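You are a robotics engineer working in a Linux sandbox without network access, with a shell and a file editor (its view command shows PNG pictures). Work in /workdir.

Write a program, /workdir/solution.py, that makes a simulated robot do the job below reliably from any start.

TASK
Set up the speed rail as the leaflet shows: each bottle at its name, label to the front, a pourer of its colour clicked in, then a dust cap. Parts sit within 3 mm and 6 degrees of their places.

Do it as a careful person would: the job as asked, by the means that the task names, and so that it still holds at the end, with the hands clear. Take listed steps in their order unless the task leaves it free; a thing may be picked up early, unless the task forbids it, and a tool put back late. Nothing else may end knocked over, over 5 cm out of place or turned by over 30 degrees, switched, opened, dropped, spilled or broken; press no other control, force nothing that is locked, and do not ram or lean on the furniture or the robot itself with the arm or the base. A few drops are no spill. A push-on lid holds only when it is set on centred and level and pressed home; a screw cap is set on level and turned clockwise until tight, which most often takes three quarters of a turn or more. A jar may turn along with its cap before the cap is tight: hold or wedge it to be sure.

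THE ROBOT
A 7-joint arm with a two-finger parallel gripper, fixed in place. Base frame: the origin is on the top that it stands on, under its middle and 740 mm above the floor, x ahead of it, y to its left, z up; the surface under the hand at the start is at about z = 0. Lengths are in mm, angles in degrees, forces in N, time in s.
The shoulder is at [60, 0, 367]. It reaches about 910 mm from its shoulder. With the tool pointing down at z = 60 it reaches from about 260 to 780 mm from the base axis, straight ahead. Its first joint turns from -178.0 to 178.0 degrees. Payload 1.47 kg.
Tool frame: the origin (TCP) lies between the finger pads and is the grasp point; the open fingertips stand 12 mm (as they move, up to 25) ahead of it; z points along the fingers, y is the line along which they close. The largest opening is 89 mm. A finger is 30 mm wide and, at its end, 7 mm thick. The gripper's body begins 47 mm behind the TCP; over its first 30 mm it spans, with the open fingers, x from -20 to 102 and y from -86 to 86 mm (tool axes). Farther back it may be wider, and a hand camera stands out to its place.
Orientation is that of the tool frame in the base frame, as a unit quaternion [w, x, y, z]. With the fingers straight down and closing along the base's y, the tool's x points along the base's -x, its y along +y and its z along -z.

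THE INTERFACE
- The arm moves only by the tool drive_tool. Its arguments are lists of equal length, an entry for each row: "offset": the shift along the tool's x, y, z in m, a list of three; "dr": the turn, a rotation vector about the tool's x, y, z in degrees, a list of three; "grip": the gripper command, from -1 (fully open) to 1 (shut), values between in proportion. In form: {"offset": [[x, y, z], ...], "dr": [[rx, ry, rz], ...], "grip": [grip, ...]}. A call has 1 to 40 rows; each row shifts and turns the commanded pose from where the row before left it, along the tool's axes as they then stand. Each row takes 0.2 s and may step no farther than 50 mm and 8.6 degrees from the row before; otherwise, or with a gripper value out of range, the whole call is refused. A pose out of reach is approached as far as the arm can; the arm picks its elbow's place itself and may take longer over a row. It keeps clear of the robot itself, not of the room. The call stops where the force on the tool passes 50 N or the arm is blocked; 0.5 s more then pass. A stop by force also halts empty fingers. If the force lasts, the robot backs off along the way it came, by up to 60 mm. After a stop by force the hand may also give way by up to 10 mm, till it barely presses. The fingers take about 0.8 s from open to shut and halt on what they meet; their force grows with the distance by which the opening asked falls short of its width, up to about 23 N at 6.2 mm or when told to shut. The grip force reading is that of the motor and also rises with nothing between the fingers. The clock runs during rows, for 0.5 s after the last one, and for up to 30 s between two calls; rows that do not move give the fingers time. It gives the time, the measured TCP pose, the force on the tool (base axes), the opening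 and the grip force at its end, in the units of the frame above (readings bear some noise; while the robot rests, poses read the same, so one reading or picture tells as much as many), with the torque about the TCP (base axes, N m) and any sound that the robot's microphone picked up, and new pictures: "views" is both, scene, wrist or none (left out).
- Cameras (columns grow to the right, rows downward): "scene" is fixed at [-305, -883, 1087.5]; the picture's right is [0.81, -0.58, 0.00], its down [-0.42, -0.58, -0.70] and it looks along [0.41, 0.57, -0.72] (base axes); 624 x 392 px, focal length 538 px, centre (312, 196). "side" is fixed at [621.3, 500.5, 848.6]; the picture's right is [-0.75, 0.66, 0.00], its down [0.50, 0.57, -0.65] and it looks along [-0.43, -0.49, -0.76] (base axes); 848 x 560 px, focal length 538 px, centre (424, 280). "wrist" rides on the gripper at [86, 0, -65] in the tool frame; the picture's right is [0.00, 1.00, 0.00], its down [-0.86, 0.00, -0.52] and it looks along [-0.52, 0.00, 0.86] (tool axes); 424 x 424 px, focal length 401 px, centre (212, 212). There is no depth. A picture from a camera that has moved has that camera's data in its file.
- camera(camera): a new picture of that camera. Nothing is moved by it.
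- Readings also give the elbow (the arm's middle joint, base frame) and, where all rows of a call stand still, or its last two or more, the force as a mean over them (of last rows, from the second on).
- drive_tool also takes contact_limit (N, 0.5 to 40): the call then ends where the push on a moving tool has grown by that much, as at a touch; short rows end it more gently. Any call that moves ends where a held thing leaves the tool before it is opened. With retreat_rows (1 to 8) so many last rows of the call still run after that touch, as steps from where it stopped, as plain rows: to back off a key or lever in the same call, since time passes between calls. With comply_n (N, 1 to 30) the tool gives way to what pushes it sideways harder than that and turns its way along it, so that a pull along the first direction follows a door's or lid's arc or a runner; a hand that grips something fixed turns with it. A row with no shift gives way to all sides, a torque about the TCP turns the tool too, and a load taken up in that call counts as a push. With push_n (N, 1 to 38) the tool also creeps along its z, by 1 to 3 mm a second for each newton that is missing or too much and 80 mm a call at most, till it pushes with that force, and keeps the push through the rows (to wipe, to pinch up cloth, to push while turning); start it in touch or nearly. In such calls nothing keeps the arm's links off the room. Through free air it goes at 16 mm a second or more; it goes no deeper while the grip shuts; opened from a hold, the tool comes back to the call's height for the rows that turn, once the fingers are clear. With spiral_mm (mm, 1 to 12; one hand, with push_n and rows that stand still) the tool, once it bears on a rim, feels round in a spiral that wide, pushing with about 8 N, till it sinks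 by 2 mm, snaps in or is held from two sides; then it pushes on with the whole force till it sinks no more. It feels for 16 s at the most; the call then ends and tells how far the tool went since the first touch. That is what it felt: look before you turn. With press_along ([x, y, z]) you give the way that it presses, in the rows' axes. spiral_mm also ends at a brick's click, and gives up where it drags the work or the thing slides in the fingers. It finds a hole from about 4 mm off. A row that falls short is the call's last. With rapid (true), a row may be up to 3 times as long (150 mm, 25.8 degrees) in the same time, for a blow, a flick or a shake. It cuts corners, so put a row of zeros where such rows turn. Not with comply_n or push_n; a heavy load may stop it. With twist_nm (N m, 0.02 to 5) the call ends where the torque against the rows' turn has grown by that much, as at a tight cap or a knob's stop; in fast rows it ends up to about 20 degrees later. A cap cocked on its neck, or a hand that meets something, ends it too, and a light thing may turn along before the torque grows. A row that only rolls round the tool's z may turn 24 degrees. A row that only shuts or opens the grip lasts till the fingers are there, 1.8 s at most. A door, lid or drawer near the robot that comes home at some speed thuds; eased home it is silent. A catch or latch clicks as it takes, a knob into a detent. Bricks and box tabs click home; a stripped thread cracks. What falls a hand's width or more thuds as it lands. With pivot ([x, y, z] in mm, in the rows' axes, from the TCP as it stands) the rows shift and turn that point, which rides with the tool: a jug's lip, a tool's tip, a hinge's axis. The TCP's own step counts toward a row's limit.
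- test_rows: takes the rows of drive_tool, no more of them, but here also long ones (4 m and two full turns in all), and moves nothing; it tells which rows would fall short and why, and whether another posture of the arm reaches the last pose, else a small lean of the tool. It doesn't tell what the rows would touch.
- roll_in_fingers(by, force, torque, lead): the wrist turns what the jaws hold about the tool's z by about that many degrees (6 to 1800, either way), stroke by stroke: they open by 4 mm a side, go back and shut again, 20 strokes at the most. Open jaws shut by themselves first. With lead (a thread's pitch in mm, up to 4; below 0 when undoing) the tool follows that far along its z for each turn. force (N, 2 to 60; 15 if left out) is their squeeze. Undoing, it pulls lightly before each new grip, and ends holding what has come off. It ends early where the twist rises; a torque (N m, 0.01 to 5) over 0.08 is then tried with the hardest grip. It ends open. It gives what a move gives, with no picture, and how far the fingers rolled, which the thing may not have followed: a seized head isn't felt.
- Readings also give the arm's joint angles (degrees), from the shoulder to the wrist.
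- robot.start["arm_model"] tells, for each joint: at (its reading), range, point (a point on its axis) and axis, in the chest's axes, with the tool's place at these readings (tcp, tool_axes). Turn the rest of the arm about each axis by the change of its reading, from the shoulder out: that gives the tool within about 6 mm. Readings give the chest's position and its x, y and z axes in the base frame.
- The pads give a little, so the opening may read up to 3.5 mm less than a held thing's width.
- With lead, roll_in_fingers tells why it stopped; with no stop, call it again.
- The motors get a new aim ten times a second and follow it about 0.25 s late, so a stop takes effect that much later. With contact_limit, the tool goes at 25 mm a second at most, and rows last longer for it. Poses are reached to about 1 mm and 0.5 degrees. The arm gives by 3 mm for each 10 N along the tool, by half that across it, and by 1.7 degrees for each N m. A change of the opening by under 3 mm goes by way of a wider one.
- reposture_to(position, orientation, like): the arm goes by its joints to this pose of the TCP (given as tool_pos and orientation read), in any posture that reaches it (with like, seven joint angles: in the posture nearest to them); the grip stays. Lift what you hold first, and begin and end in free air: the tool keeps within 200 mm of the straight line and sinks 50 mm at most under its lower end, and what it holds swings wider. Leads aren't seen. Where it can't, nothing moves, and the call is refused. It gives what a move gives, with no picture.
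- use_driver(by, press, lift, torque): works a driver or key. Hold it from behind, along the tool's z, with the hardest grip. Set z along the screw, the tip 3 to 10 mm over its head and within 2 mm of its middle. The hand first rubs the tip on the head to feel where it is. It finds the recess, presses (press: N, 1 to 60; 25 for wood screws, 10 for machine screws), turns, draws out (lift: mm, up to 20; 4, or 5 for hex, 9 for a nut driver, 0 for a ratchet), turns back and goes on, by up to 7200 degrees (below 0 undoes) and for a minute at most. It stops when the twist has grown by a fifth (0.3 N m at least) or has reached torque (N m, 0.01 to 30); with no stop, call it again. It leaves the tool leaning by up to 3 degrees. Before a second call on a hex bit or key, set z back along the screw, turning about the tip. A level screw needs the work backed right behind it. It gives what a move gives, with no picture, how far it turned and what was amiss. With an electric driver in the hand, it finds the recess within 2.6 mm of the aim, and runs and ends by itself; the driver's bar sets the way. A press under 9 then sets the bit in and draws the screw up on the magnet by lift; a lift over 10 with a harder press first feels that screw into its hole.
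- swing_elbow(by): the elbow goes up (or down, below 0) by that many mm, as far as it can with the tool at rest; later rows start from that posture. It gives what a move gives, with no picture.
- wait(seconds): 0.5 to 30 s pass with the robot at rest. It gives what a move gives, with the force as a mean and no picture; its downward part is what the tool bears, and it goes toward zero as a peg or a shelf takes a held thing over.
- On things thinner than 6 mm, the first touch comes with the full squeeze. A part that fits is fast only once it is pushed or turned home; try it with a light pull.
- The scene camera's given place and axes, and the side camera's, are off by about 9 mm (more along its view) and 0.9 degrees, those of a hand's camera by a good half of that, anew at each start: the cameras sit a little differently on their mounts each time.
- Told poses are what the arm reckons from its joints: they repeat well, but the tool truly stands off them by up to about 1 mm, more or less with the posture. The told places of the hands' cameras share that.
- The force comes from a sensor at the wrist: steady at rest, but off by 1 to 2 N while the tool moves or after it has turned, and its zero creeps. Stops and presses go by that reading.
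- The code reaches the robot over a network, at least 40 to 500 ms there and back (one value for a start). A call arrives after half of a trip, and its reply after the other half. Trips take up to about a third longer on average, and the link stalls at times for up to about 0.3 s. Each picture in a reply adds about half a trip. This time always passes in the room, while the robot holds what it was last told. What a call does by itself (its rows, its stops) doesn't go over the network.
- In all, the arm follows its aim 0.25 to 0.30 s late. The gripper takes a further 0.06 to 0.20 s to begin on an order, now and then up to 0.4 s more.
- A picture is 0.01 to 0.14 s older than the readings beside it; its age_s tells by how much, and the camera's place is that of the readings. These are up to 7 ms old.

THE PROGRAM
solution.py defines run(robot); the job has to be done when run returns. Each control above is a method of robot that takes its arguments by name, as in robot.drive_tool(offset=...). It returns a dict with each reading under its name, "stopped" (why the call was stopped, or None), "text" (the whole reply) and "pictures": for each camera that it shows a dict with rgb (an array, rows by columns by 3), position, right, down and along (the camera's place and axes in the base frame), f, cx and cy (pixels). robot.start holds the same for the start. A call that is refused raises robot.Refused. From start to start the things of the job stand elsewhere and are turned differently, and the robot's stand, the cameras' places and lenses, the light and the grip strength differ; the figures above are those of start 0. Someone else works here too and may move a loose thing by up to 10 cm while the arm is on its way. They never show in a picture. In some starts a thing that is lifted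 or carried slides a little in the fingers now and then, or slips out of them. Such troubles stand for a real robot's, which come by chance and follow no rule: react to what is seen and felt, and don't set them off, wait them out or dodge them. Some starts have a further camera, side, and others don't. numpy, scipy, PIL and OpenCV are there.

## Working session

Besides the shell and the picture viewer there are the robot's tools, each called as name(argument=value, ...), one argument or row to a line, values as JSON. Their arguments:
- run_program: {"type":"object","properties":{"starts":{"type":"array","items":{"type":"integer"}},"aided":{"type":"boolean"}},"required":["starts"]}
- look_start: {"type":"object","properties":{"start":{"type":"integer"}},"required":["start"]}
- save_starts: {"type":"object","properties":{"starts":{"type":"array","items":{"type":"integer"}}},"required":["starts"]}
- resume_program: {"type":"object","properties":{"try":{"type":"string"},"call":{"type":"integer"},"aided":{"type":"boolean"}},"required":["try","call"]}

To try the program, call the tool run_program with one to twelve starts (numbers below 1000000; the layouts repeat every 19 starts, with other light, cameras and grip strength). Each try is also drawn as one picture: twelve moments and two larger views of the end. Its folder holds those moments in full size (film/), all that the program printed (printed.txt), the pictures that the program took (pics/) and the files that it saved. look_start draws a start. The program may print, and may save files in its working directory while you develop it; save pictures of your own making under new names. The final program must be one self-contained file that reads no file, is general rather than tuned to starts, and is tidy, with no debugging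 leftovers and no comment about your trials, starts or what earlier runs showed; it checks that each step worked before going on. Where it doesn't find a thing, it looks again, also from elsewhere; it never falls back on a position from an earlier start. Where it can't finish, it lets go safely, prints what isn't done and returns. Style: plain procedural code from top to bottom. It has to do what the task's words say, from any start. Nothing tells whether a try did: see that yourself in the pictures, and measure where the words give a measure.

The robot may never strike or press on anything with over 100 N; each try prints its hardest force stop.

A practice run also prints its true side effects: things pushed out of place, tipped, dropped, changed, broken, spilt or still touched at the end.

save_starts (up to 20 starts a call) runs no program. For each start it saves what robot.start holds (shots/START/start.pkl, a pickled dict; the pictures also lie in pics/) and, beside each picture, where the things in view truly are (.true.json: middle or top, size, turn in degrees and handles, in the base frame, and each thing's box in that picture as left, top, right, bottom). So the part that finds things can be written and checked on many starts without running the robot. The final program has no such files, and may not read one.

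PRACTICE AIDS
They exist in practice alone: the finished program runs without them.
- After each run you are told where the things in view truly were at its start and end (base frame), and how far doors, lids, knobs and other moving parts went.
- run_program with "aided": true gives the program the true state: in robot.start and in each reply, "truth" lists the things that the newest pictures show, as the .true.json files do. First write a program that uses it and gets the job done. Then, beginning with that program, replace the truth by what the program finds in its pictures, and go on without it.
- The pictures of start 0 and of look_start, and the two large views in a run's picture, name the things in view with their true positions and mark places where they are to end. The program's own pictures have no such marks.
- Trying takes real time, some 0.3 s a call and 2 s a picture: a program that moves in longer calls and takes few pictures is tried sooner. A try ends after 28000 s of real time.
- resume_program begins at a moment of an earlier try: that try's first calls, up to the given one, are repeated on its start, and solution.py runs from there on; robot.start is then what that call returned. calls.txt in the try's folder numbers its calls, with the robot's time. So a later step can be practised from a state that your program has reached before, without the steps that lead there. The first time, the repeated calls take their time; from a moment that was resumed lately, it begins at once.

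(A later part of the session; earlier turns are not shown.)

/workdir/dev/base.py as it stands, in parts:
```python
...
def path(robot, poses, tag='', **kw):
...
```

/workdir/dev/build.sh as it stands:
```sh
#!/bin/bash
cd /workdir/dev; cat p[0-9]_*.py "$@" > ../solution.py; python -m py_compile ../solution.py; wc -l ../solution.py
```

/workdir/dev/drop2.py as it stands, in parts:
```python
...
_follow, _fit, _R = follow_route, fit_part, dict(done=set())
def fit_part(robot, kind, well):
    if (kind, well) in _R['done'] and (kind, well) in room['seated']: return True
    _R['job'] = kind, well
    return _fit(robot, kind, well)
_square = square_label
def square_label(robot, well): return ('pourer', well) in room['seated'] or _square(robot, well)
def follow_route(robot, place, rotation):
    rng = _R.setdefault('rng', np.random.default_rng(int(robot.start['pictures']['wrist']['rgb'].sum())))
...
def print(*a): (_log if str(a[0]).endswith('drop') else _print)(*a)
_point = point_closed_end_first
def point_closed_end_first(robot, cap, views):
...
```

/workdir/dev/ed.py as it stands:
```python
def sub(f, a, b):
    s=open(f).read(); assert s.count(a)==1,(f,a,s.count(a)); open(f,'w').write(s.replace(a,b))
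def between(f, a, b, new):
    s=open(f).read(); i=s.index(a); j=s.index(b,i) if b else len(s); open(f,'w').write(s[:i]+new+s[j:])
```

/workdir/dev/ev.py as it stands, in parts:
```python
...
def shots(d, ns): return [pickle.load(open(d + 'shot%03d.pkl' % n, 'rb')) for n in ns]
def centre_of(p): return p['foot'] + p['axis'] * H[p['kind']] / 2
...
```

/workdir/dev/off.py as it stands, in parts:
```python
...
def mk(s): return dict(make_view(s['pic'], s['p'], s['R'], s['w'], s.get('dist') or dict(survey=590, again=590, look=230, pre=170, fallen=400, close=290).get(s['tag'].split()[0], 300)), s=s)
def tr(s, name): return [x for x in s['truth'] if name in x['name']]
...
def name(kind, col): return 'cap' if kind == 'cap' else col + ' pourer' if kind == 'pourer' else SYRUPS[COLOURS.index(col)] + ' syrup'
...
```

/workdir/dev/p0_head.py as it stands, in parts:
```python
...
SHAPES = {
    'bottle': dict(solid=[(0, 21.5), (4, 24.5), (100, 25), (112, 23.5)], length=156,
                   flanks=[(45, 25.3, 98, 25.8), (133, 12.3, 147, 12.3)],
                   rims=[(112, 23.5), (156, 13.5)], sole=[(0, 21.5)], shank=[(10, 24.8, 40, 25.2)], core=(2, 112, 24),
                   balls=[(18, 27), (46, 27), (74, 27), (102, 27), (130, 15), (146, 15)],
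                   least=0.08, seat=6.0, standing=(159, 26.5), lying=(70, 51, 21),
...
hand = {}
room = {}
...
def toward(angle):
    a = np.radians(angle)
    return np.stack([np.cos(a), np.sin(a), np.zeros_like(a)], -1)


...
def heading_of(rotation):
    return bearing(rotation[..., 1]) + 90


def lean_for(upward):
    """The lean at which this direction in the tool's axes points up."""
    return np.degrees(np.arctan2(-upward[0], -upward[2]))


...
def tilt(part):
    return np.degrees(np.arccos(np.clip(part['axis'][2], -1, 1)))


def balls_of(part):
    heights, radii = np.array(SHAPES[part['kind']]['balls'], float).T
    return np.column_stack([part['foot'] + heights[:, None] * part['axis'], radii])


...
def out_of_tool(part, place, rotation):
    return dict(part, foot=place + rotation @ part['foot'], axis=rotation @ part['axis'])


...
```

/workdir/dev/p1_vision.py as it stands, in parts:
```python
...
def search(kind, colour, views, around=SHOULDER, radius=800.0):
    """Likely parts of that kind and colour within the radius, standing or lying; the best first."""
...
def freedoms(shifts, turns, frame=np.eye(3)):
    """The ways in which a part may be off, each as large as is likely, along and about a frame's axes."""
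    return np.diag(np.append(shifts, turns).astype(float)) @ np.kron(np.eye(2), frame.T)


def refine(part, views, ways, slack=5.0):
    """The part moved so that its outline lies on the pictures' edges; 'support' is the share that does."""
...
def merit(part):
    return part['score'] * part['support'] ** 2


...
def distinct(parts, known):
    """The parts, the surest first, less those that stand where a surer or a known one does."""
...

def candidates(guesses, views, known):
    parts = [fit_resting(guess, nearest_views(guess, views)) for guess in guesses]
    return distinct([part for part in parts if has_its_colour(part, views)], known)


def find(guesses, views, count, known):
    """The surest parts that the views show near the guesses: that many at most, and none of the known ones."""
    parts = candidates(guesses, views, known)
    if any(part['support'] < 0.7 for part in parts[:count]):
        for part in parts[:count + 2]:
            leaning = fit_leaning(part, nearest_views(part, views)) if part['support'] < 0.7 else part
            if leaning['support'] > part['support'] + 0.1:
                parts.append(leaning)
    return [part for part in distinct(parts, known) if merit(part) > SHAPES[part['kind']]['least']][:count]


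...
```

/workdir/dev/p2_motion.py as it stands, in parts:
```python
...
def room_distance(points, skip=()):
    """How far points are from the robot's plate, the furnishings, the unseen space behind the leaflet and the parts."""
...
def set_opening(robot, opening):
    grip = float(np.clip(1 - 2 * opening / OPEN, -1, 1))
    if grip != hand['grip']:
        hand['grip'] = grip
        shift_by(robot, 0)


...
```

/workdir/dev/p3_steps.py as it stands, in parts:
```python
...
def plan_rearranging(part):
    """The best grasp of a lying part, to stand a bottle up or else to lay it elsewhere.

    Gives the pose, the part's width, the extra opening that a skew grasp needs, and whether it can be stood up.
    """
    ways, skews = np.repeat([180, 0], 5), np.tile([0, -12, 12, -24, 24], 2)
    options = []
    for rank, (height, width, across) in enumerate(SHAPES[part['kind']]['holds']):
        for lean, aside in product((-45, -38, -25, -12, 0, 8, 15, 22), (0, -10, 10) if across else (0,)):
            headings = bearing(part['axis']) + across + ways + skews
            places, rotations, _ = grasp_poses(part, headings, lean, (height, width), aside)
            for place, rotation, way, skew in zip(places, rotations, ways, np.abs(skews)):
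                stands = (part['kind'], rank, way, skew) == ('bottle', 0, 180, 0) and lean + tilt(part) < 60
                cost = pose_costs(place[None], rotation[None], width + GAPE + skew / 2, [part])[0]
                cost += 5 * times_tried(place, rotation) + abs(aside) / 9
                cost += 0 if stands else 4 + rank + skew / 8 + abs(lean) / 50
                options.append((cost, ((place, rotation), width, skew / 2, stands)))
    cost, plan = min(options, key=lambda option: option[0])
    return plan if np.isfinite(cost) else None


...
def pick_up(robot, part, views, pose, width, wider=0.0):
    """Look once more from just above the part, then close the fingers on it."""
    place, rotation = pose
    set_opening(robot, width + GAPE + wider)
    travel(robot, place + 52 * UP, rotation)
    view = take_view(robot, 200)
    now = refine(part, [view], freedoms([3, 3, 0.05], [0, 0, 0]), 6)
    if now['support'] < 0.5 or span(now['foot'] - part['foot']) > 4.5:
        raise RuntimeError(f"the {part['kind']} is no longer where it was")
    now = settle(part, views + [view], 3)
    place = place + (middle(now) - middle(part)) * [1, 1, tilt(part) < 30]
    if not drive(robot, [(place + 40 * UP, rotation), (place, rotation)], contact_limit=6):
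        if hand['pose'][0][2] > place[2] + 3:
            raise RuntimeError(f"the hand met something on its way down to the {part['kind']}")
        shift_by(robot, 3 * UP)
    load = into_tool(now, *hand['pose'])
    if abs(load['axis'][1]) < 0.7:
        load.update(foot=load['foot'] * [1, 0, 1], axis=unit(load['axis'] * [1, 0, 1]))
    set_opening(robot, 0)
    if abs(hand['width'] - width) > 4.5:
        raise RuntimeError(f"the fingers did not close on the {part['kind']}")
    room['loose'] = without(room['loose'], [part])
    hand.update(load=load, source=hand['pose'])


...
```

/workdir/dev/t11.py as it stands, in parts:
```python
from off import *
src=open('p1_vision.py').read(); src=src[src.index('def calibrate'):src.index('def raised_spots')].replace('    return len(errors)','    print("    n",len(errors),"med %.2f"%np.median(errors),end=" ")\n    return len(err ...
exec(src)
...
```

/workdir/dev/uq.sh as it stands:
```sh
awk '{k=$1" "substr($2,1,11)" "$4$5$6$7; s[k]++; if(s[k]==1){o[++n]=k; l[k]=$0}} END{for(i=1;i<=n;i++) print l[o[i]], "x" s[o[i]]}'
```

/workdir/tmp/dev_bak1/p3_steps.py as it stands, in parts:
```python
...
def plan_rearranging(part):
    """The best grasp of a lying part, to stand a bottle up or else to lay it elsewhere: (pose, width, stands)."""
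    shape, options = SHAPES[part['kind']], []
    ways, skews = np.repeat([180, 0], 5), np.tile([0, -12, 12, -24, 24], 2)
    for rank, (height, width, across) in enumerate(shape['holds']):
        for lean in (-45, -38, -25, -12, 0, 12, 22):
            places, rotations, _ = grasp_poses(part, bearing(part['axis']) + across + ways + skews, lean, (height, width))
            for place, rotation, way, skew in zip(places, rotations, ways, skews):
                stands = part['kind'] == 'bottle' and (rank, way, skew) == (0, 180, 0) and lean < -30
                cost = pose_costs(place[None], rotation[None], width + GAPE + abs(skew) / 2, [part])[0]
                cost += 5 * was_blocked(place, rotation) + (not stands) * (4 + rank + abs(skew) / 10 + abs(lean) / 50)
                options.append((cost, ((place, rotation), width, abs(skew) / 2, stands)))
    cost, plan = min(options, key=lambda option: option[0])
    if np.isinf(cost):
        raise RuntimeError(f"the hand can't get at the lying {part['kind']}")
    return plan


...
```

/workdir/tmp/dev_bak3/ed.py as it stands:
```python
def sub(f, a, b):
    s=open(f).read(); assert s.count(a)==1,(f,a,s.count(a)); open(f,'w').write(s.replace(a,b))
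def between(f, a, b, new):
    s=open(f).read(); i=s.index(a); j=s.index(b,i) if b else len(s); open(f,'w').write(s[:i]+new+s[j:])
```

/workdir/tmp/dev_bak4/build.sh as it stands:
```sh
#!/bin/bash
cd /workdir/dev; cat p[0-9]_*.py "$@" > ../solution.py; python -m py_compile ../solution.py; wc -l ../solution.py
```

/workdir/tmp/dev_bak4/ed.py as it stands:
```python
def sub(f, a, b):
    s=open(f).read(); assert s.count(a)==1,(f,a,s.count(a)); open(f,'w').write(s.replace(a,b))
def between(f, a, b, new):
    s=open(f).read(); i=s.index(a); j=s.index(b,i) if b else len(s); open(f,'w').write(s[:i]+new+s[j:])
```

View /workdir/tmp/m.png

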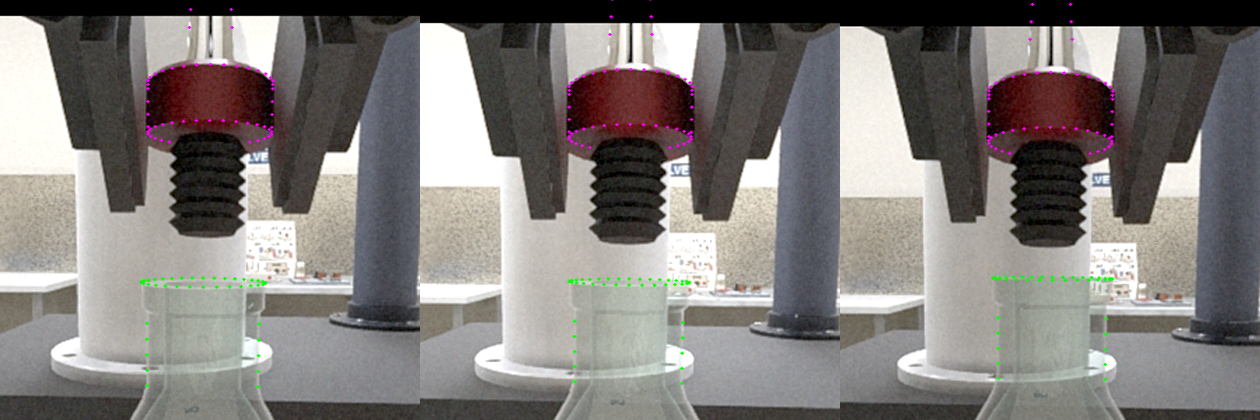

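```bash
cd /workdir/dev && cat > t67.py <<'EOF'
from ev import *
import off
cases = []
for d in sorted(glob.glob('/workdir/runs/0*_*/')):
    if d.split('/')[-2][:3] < '017' or not os.path.exists(d + 'log.txt'): continue
    import re
    for line in open(d + 'log.txt'):
        m = re.search(r'refine hover \[v(\d+)\] \w+ pourer \[.*?, .*?, (\d+)', line)
        if m and int(m[2]) > 155: cases.append((d, int(m[1])))
base = dict(SHAPES['pourer']); res = {}
for d, n in cases:
    s = shots(d, [n])[0]
    if not s['truth']: continue
    room.update(s['room']); v = mk(s); p = out_of_tool(s['load'], s['p'], s['R']); steep = abs(lean_for(s['load']['axis'])) > 30
    T = tr(s, name(p['kind'], p['colour']))
    if not T: continue
    t = T[0]; fwd = toward(heading_of(s['R']))
    for key, cork, sh, rot in [('prior', 0, 0, 0), ('now', 0, 3, 1.5), ('cork', 1, 3, 1.5), ('cork r4', 1, 3, 4), ('cork s1.5 r4', 1, 1.5, 4), ('cork s1 r4', 1, 1, 4), ('nocork s1.5 r4', 0, 1.5, 4), ('sole s1.5 r4', 2, 1.5, 4), ('sole s3 r4', 2, 3, 4)]:
        SHAPES['pourer'].update(base)
        if cork: SHAPES['pourer'].update(rims=base['rims'] + base['sole'], flanks=base['flanks'] + base['shank'] * (cork == 1))
        k = 1 if steep else 1 / 3
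        q = refine(p, [v], freedoms([sh * k, 0.3, sh * k], [0, rot * k, 0], s['R']), 7) if sh else dict(p, support=1)
        e = centre_of(q) - t['centre']
        res.setdefault((steep, key), []).append([e @ fwd, e[2], tilt(q) - t['tilt'], q['support'], t['tilt']])
for k, a in sorted(res.items(), key=lambda x: x[0][0]):
    a = np.array(a); big = a[:, 4] > 3
    print(k, len(a), 'mean', a.mean(0)[:4], 'sd', a.std(0)[:3], 'max', np.abs(a).max(0)[:3], '| tilted', big.sum(), np.sqrt((a[big] ** 2).mean(0))[:3])
EOF
python t67.py 2>&1 | sed 's/np.//g'
```

```text
/workdir/dev/t67.py:27: RuntimeWarning: Mean of empty slice.
  print(k, len(a), 'mean', a.mean(0)[:4], 'sd', a.std(0)[:3], 'max', abs(a).max(0)[:3], '| tilted', big.sum(), sqrt((a[big] ** 2).mean(0))[:3])
numpy/_core/_methods.py:136: RuntimeWarning: invalid value encountered in divide
  ret = um.true_divide(
(False_, 'prior') 29 mean [ 0.05 -0.17 -0.15  1.  ] sd [0.68 0.73 0.65] max [2.47 1.88 2.79] | tilted 0 [nan nan nan]
(False_, 'now') 29 mean [ 0.22 -0.16 -0.09  0.96] sd [0.62 0.5  0.68] max [1.32 1.31 2.82] | tilted 0 [nan nan nan]
(False_, 'cork') 29 mean [ 0.17 -0.08 -0.07  0.83] sd [0.79 0.56 0.68] max [2.14 1.55 2.82] | tilted 0 [nan nan nan]
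(False_, 'cork r4') 29 mean [0.15 0.02 0.87 0.86] sd [0.79 0.52 1.02] max [2.03 1.02 2.77] | tilted 0 [nan nan nan]
(False_, 'cork s1.5 r4') 29 mean [ 0.08 -0.05  0.73  0.85] sd [0.68 0.51 0.96] max [2.01 1.26 2.73] | tilted 0 [nan nan nan]
(False_, 'cork s1 r4') 29 mean [ 0.06 -0.1   0.52  0.84] sd [0.67 0.54 0.88] max [2.   1.29 2.69] | tilted 0 [nan nan nan]
(False_, 'nocork s1.5 r4') 29 mean [ 0.08 -0.28  0.39  0.96] sd [0.57 0.5  0.69] max [1.24 1.49 1.86] | tilted 0 [nan nan nan]
(False_, 'sole s1.5 r4') 29 mean [ 0.04 -0.04  0.87  0.86] sd [0.68 0.48 1.01] max [2.04 1.13 2.73] | tilted 0 [nan nan nan]
(False_, 'sole s3 r4') 29 mean [-0.02 -0.06  1.03  0.87] sd [0.76 0.51 1.02] max [2.15 1.06 2.79] | tilted 0 [nan nan nan]
(True_, 'prior') 60 mean [-0.33  0.29 -1.17  1.  ] sd [1.24 0.74 1.49] max [5.2  3.47 6.86] | tilted 4 [3.32 2.14 5.94]
(True_, 'now') 60 mean [-0.4   0.29 -0.61  0.96] sd [1.21 0.61 1.43] max [5.12 2.9  6.28] | tilted 4 [3.81 2.2  5.38]
(True_, 'cork') 60 mean [-0.44  0.34 -0.68  0.73] sd [1.85 0.86 1.5 ] max [7.64 4.28 6.55] | tilted 4 [5.65 2.92 5.67]
(True_, 'cork r4') 60 mean [-0.45  0.32 -0.41  0.73] sd [1.81 0.82 1.38] max [7.64 4.35 6.41] | tilted 4 [5.49 2.87 4.85]
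(True_, 'cork s1.5 r4') 60 mean [-0.45  0.31 -0.43  0.73] sd [1.61 0.81 1.37] max [6.95 4.29 6.62] | tilted 4 [4.99 2.79 4.92]
(True_, 'cork s1 r4') 60 mean [-0.45  0.29 -0.44  0.73] sd [1.41 0.76 1.34] max [6.28 4.25 6.83] | tilted 4 [4.37 2.7  4.93]
(True_, 'nocork s1.5 r4') 60 mean [-0.42  0.27 -0.39  0.96] sd [1.08 0.57 1.33] max [4.86 2.92 5.97] | tilted 4 [3.46 2.   4.7 ]
(True_, 'sole s1.5 r4') 60 mean [ 0.02  0.15 -0.47  0.84] sd [1.72 0.8  1.29] max [7.05 4.29 6.5 ] | tilted 4 [5.05 2.78 4.83]
(True_, 'sole s3 r4') 60 mean [ 0.25  0.13 -0.49  0.84] sd [2.02 0.88 1.32] max [7.73 4.36 6.33] | tilted 4 [5.42 2.85 4.81]
```

```bash
cd /workdir/dev && cat > /tmp/e6.py <<'EOF'
from ed import *
sub('p3_steps.py', '''    set_opening(robot, 0)
    if abs(hand['width'] - width) > 4.5:
        raise RuntimeError(f"the fingers did not close on the {part['kind']}")
''', '''    # The fingertips advance as they shut, so they are shut fully only once they have met the part.
    for opening in (width - 10, 0):
        set_opening(robot, opening)
        if abs(hand['width'] - width) > 4.5:
            raise RuntimeError(f"the fingers did not close on the {part['kind']}")
''')
EOF
PYTHONPATH=. python /tmp/e6.py; cd ..; grep -n -B9 "can't get" runs/028_start66/log.txt | cut -c1-200 | grep -v "CROSS\|parts" | head -12; grep -n "did not close" -B4 runs/028_start*/log.txt | grep -v plan_transfer.*None | cut -c1-230
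```

```text
189- 1115 c581   refine is_seen [v130] green pourer [263.9, -39.6, 142.2] t0 b0 s0.00/0.44 moved [-0.0, -0.0, 0.2]
190- 1115 c581 is_seen [, green pourer [264.0, -39.6, 142.0] t0 b0 s0.00/0.00, 3] -> False
191- 1115 c581 > survey [, 0]
194- 1170 c605 locate [, pourer, 3] -> [green pourer [299.9, -59.1, 41.4] t0 b0 s0.54/0.86, [v139, v140]]
195- 1170 c605 plan_transfer [green pourer [299.9, -59.1, 41.4] t0 b0 s0.54/0.86, 3] -> None
196- 1170 c605 > shove [, green pourer [299.9, -59.1, 41.4] t0 b0 s0.54/0.86]
197- 1170 c605 plan_shove [green pourer [299.9, -59.1, 41.4] t0 b0 s0.54/0.86] -> None
198: 1170 c605 PRINT lime pourer: the hand can't get at it
--
335- 1883 c1017 bring_home [] -> True
336- 1886 c1019 let_go [] -> brown pourer [277.7, 177.9, 142.7] t0 b-10 s0.00/0.98
337- 1886 c1020   refine is_seen [v232] brown pourer [277.6, 177.8, 142.7] t0 b0 s0.85/0.93 moved [0.1, 0.0, 0.7]
runs/028_start66/log.txt-211- 1261 c651 plan_rearranging [red pourer [322.4, 18.8, 5.2] t68 b-90 s0.84/0.86] -> [[[337.5, -11.8, 31.6], h-0/l22], 66, 0.0, False]
runs/028_start66/log.txt-212- 1269 c655   refine pick_up [v154] red pourer [322.3, 18.7, 5.2] t68 b-90 s0.81/0.84 moved [-0.1, -0.1, 0.0]
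runs/028_start66/log.txt-213- 1274 c657   ! [346.7, -7.3, 39.9] off 13.2 [0, 22, -1, 146, 1, 32, -2] [5.2, 8.6, 13.5] w 15.6   
runs/028_start66/log.txt:214: 1274 c657 PRINT berry pourer: the fingers did not close on the pourer
--
runs/028_start66/log.txt-397- 2171 c1204 locate [, cap, 1] -> [black cap [199.4, 338.8, 0.8] t0 b0 s0.93/0.97, [v281, v282]]
runs/028_start66/log.txt-399- 2171 c1204 plan_rearranging [black cap [199.4, 338.8, 41.8] t180 b-180 s0.93/0.97] -> [[[199.4, 336.7, 41.4], h90/l15], 41, 0.0, False]
runs/028_start66/log.txt-400- 2176 c1207   refine pick_up [v283] black cap [199.4, 340.0, 41.8] t180 b0 s0.87/0.96 moved [-0.1, 1.2, -0.0]
runs/028_start66/log.txt:401: 2181 c1209 PRINT orange cap: the fingers did not close on the cap
--
runs/028_start66/log.txt-423- 2307 c1285 locate [, cap, 5] -> [black cap [199.3, 338.6, 0.2] t0 b0 s0.93/0.98, [v301, v302]]
runs/028_start66/log.txt-425- 2307 c1285 plan_rearranging [black cap [199.3, 338.6, 41.2] t180 b-180 s0.93/0.98] -> [[[199.3, 336.5, 40.8], h90/l15], 41, 0.0, False]
runs/028_start66/log.txt-426- 2312 c1288   refine pick_up [v303] black cap [199.5, 339.8, 41.2] t180 b0 s0.87/0.99 moved [0.2, 1.2, -0.0]
runs/028_start66/log.txt:427: 2317 c1290 PRINT lemon cap: the fingers did not close on the cap
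--
runs/028_start69/log.txt-322- 1913 c967 locate [, cap, 2] -> [black cap [397.2, 27.4, 0.0] t0 b0 s0.93/0.96, [v223, v224]]
runs/028_start69/log.txt-324- 1913 c967 plan_rearranging [black cap [397.2, 27.4, 41.0] t180 b-180 s0.93/0.96] -> [[[397.2, 24.7, 41.4], h90/l22], 41, 0.0, False]
runs/028_start69/log.txt-325- 1925 c972   refine pick_up [v225] black cap [397.9, 29.1, 41.0] t180 b0 s0.87/0.90 moved [0.8, 1.7, -0.0]
runs/028_start69/log.txt:326: 1930 c974 PRINT berry cap: the fingers did not close on the cap
--
runs/028_start70/log.txt-242- 1240 c669 plan_rearranging [blue pourer [329.4, -196.7, 5.9] t70 b86 s0.90/0.82] -> [[[346.9, -167.0, 31.4], h-4/l22], 66, 0.0, False]
runs/028_start70/log.txt-243- 1250 c673   refine pick_up [v151] blue pourer [329.7, -196.3, 5.9] t70 b86 s0.86/0.84 moved [0.3, 0.4, 0.0]
runs/028_start70/log.txt-244- 1255 c675   ! [351.3, -171.3, 38.7] off 9.8 [-26, 27, 0, 136, -14, 37, -8] [0.4, 0.1, 0.7] w 12.0 stopped in row 1: the force on the tool passed its limit at 50 N (the   
runs/028_start70/log.txt:245: 1255 c675 PRINT tonic pourer: the fingers did not close on the pourer
--
runs/028_start70/log.txt-252- 1292 c695 let_go [] -> blue pourer [426.5, -341.5, 13.4] t90 b60 s0.92/0.82
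runs/028_start70/log.txt-253- 1299 c701 locate [, pourer, 4] -> [blue pourer [425.9, -342.8, 13.2] t90 b61 s0.89/0.83, [v155, v156]]
runs/028_start70/log.txt-254- 1299 c701 plan_transfer [blue pourer [425.9, -342.8, 13.2] t90 b61 s0.89/0.83, 4] -> [[[437.8, -321.7, 32.3], h-119/l-27], 27.5, 3.8]
runs/028_start70/log.txt-255- 1306 c706   refine pick_up [v157] blue pourer [425.5, -342.5, 13.2] t90 b61 s0.87/0.76 moved [-0.4, 0.4, 0.0]
runs/028_start70/log.txt:256: 1311 c708 PRINT tonic pourer: the fingers did not close on the pourer
--
runs/028_start70/log.txt-408- 2102 c1227 locate [, cap, 5] -> [black cap [300.4, -141.3, 46.1] t93 b94 s0.69/0.67, [v285, v286]]
runs/028_start70/log.txt-410- 2102 c1227 plan_rearranging [black cap [297.3, -100.5, 43.7] t87 b-86 s0.69/0.67] -> [[[315.6, -119.7, 65.8], h4/l22], 41, 0.0, False]
runs/028_start70/log.txt-411- 2113 c1230   refine pick_up [v287] black cap [296.2, -100.7, 43.7] t87 b-86 s0.35/0.50 moved [-1.1, -0.1, 0.0]
runs/028_start70/log.txt:412: 2117 c1232 PRINT lemon cap: the fingers did not close on the cap
--
runs/028_start72/log.txt-350- 1662 c989 locate [, pourer, 0] -> [brown pourer [326.7, 288.7, 5.8] t70 b28 s0.81/0.86, [v191, v192]]
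runs/028_start72/log.txt-352- 1662 c989 plan_rearranging [brown pourer [326.7, 288.7, 5.8] t70 b28 s0.81/0.86] -> [[[362.1, 297.0, 26.7], h142/l-0], 66, 12.0, False]
runs/028_start72/log.txt-353- 1671 c993   refine pick_up [v193] brown pourer [326.9, 288.8, 5.8] t70 b28 s0.81/0.73 moved [0.1, 0.1, -0.0]
runs/028_start72/log.txt:354: 1676 c995 PRINT cola pourer: the fingers did not close on the pourer
```

```bash
cd /workdir && python - <<'EOF'
import glob,re,collections
C=collections.Counter()
for f in sorted(glob.glob('runs/0*/log.txt')):
    if f[5:8]<'017': continue
    L=open(f).read().split('\n')
    for i,l in enumerate(L):
        m=re.search(r'(plan_rearranging|plan_transfer) \[\w+ (\w+) \[.*?\] t(\d+) .*-> \[\[\[.*\], h.*/l(-?\d+)\], ([\d.]+),',l)
        if not m or 'plan_rearr' in L[i+1]: continue
        out='?'
        for k in L[i+1:i+9]:
            if 'PRINT' in k: out=k.split(': ')[-1][:24]; break
            if 'set_down' in k or 'hover' in k or 'INJECT' in k or 'let_go' in k: out='ok'; break
        t=int(m[3]); t='up' if t<30 else 'lean' if t<62 else '70' if t<80 else '90' if t<100 else 'over' if t<150 else 'inv'
        C[m[1][5:],m[2],t,m[5],out]+=1
for k in sorted(C): print(k,C[k])
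EOF
```

```text
('rearranging', 'bottle', '70', '51', 'ok') 1
('rearranging', 'bottle', '90', '51', 'ok') 87
('rearranging', 'bottle', '90', '51', 'the bottle slipped out o') 1
('rearranging', 'cap', '70', '18.5', 'ok') 1
('rearranging', 'cap', '90', '18.5', 'ok') 27
('rearranging', 'cap', '90', '18.5', 'the hand met something o') 1
('rearranging', 'cap', '90', '41', 'ok') 15
('rearranging', 'cap', '90', '41', 'the fingers did not clos') 1
('rearranging', 'cap', 'inv', '18.5', 'ok') 5
('rearranging', 'cap', 'inv', '18.5', 'there is no free spot on') 2
('rearranging', 'cap', 'inv', '41', 'the cap is no longer whe') 3
('rearranging', 'cap', 'inv', '41', 'the fingers did not clos') 4
('rearranging', 'cap', 'over', '18.5', 'ok') 1
('rearranging', 'cap', 'over', '41', 'the cap is no longer whe') 2
('rearranging', 'pourer', '70', '27.5', 'ok') 17
('rearranging', 'pourer', '70', '27.5', 'the pourer is no longer ') 1
('rearranging', 'pourer', '70', '66', 'ok') 4
('rearranging', 'pourer', '70', '66', 'the fingers did not clos') 8
('rearranging', 'pourer', '90', '27.5', 'ok') 33
('rearranging', 'pourer', '90', '27.5', 'the pourer is no longer ') 3
('rearranging', 'pourer', '90', '66', 'ok') 15
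('rearranging', 'pourer', '90', '66', 'the fingers did not clos') 3
('rearranging', 'pourer', '90', '66', 'the pourer is no longer ') 20
('rearranging', 'pourer', '90', '8', 'ok') 1
('rearranging', 'pourer', '90', '9', 'the fingers did not clos') 4
('rearranging', 'pourer', '90', '9', 'the hand met something o') 1
('rearranging', 'pourer', 'lean', '27.5', 'ok') 1
('rearranging', 'pourer', 'over', '27.5', 'ok') 1
('transfer', 'bottle', 'up', '26.5', 'ok') 261
('transfer', 'bottle', 'up', '26.5', 'the bottle slipped out o') 6
('transfer', 'bottle', 'up', '27', 'ok') 8
('transfer', 'cap', '90', '18.5', 'ok') 70
('transfer', 'cap', '90', '18.5', 'the cap is no longer whe') 1
('transfer', 'cap', '90', '18.5', 'the cap slipped out of t') 1
('transfer', 'cap', 'up', '18.5', 'ok') 180
('transfer', 'cap', 'up', '18.5', 'the cap slipped out of t') 4
('transfer', 'pourer', '70', '27.5', 'ok') 41
('transfer', 'pourer', '70', '27.5', 'the pourer is no longer ') 1
('transfer', 'pourer', '90', '27.5', 'ok') 68
('transfer', 'pourer', '90', '27.5', 'the fingers did not clos') 1
('transfer', 'pourer', '90', '27.5', 'the pourer is no longer ') 3
('transfer', 'pourer', 'lean', '27.5', 'ok') 2
('transfer', 'pourer', 'up', '27.5', 'ok') 177
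('transfer', 'pourer', 'up', '27.5', 'the pourer is no longer ') 4
('transfer', 'pourer', 'up', '27.5', 'the pourer slipped out o') 3
```

```bash
cd /workdir && grep -l "no free spot" runs/0*/log.txt; cd dev; cat > /tmp/e7.py <<'EOF'
from ed import *
sub('p3_steps.py', '''    options = []
    for rank, (height, width, across) in enumerate(SHAPES[part['kind']]['holds']):
''', '''    shape, options = SHAPES[part['kind']], []
    for rank, (height, width, across) in enumerate(shape['holds']):
        width = shape['lying'][1] if across and tilt(part) > 150 else width
''')
sub('p1_vision.py', '''    return [part for part in distinct(parts, known) if merit(part) > SHAPES[part['kind']]['least']][:count]
''', '''    return distinct([part for part in parts if is_credible(part)], known)[:count]
''')
sub('p1_vision.py', '''def candidates(''', '''def is_credible(part):
    """Whether the pictures bear the part out and it isn't a mirror image or a print within something else."""
    in_the_open = room_distance(balls_of(part)[:, :3], room['loose'] + room['trays']).max() > 5
    return in_the_open and merit(part) > SHAPES[part['kind']]['least']


def candidates(''')
EOF
PYTHONPATH=. python /tmp/e7.py; python mkset.py; (timeout 1500 python ev.py close cap pourer bottle > ../tmp/ev_close.txt 2>&1); bash uq.sh < ../tmp/ev_close.txt | cut -c1-200
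```

```text
runs/025_start60/log.txt
runs/025_start61/log.txt
1054 336 Counter({('cap', False): 249, ('pourer', None): 224, ('cap', True): 147, ('pourer', True): 122, ('bottle', True): 106, ('bottle', False): 98, ('pourer', False): 92, ('cap', None): 16})
024_start53:297 black cap truth None None x1
024_start53:323 black cap truth None None x1
024_start53:333 black cap truth None None x1
024_start53:368 black cap truth (array([410.,  96.,   9.]), 90) None x1
024_start56:303 black cap truth (array([ 198., -347.,   17.]), 118) None x1
024_start56:313 black cap truth None None x1
024_start59:242 black cap truth None None x1
024_start59:319 black cap truth None None x1
026_start65:314 black cap truth None None x1
026_start66:304 black cap truth None None x1
026_start66:314 black cap truth None None x1
026_start66:324 black cap truth None None x1
026_start66:334 black cap truth None None x1
026_start66:364 black cap truth None None x1
026_start67:265 black cap truth (array([271., 271.,  14.]), 105) t29 0.78/0.64 e7.3 x1
026_start67:268 black cap truth (array([271., 271.,  14.]), 105) t40 0.62/0.72 e164.4 x1
026_start67:280 black cap truth (array([271., 271.,  14.]), 105) None x1
026_start67:308 black cap truth (array([271., 271.,  14.]), 105) t27 0.78/0.64 e8.3 x1
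026_start67:324 black cap truth (array([271., 271.,  14.]), 105) t150 0.78/0.63 e8.0 x1
026_start67:327 black cap truth (array([271., 271.,  14.]), 105) t150 0.79/0.60 e7.6 x1
026_start67:339 black cap truth (array([271., 271.,  14.]), 105) t149 0.81/0.62 e8.0 x1
026_start67:342 black cap truth (array([271., 271.,  14.]), 105) t148 0.81/0.65 e7.7 x1
026_start67:345 black cap truth (array([271., 271.,  14.]), 105) t45 0.69/0.72 e163.0 x1
026_start67:357 black cap truth (array([271., 271.,  14.]), 105) t28 0.84/0.57 e11.4 x1
028_start70:271 black cap truth None None x1
028_start70:288 black cap truth None None x1
028_start70:319 black cap truth None None x1
028_start71:231 black cap truth (array([324., 428.,  21.]), 89) None x1
('bottle', np.False_) 98 min [0.33 0.5  0.7  0.11] p5 [0.36 0.62 0.72 0.25] med [0.59 0.87 0.84 0.84] x1
('bottle', np.True_) 106 min [0.27 0.61 0.67 0.13] p5 [0.43 0.76 0.71 0.34] med [0.59 0.86 0.83 0.93] x1
('cap', np.False_) 254 min [0.27 0.43 0.57 0.14] p5 [0.42 0.47 0.92 0.36] med [0.87 0.93 0.97 0.89] x1
('cap', np.True_) 139 min [0.28 0.51 0.6  0.  ] p5 [0.36 0.69 0.78 0.59] med [0.79 0.93 0.93 1.19] x1
('pourer', np.False_) 177 min [0.33 0.54 0.7  0.  ] p5 [0.48 0.66 0.82 0.  ] med [0.6  0.74 0.92 0.33] x1
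('pourer', np.True_) 261 min [0.41 0.79 0.69 0.  ] p5 [0.47 0.81 0.73 0.  ] med [0.61 0.87 0.83 0.  ] x1
```

```bash
cd /workdir && grep -n -B5 -A14 "no free spot" runs/025_start60/log.txt | grep -v "CROSS\|parts" | cut -c1-200; grep -n -B4 -A8 "v23[0-9]" runs/028_start71/log.txt | cut -c1-330 | head -40; python dev/shots.py 028_start71 2 1.2 231 232
```

```text
281-  933 c641 > fit_part [, cap, 4]
282-  944 c649 locate [, cap, 4] -> [black cap [227.4, -325.1, 11.1] t0 b0 s0.93/0.95, [v157, v158]]
283-  944 c649 plan_transfer [black cap [227.4, -325.1, 52.1] t180 b-180 s0.93/0.95, 4] -> None
284-  944 c649 plan_rearranging [black cap [227.4, -325.1, 52.1] t180 b-180 s0.93/0.95] -> [[[225.2, -325.1, 54.1], h0/l22], 18.5, 0.0, False]
285-  950 c652   refine pick_up [v159] black cap [227.6, -325.2, 52.1] t180 b0 s0.87/0.85 moved [0.2, -0.2, -0.0]
286:  956 c655 PRINT tonic cap: there is no free spot on the table
287-  958 c656 > set_down [, [224.8, -324.1, 53.8], h-0/l22]
288-  964 c658   ! [225.6, -324.0, 53.9] off 7.1 [-56, 24, 0, 137, -32, 35, -26] [0.3, 0.2, 0.6] w 18.3 stopped in row 16: the force on the tool changed by as much as was ask  
289-  966 c660 let_go [] -> black cap [228.1, -324.0, 51.7] t180 b-123 s0.95/0.90
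290-  969 c662 > survey [, 0]
293-  998 c686 locate [, cap, 4] -> [black cap [227.8, -323.9, 11.8] t0 b0 s0.93/0.99, [v168, v169]]
294-  998 c686 plan_transfer [black cap [227.8, -323.9, 11.8] t0 b0 s0.93/0.99, 4] -> [[[227.8, -323.9, 54.8], h-60/l18], 18.5, -12.5]
295- 1003 c690   refine pick_up [v170] black cap [228.0, -323.4, 11.8] t0 b0 s0.87/0.90 moved [0.2, 0.5, -0.0]
296- 1020 c700   refine hover [v171] black cap [229.9, -1.8, 220.2] t0 b162 s0.61/0.95 moved [0.8, 0.4, 0.0]
297- 1020 c700   refine hover [v171] blue pourer [229.4, -1.3, 142.0] t0 b0 s0.71/0.73 moved [0.6, 1.0, 0.0]
298- 1023 c703 INJECT ('cap', 4)
299- 1023 c703 PRINT tonic cap: test drop
300- 1028 c708 is_seen [, black cap [229.4, -1.3, 174.0] t0 b0 s0.00/0.00, 4] -> True
```

View /workdir/tmp/m.png

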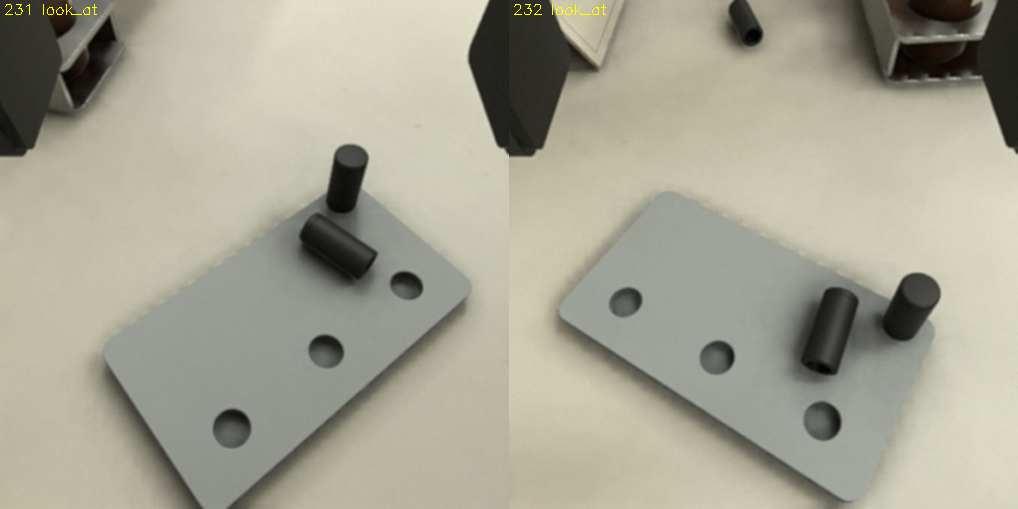

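```bash
cd /workdir && grep INJECT runs/028_start66/log.txt -A1 | grep "bottle: drop"; cd dev; python - <<'EOF'
s=open('drop2.py').read()
s=s.replace("    if (kind, well) in _R['done'] and (kind, well) in room['seated']: return True\n","")
s=s.replace("_square = square_label\ndef square_label(robot, well): return ('pourer', well) in room['seated'] or _square(robot, well)\n","")
s=s[:s.index("_point = point_closed")]
open('drop4.py','w').write(s)
EOF
./build.sh hooks.py drop4.py
```

```text
  126 c51 lime bottle: drop
  314 c152 berry bottle: drop
  603 c312 orange bottle: drop
  780 c404 lemon bottle: drop
 1011 c523 cola bottle: drop
1592 ../solution.py
```

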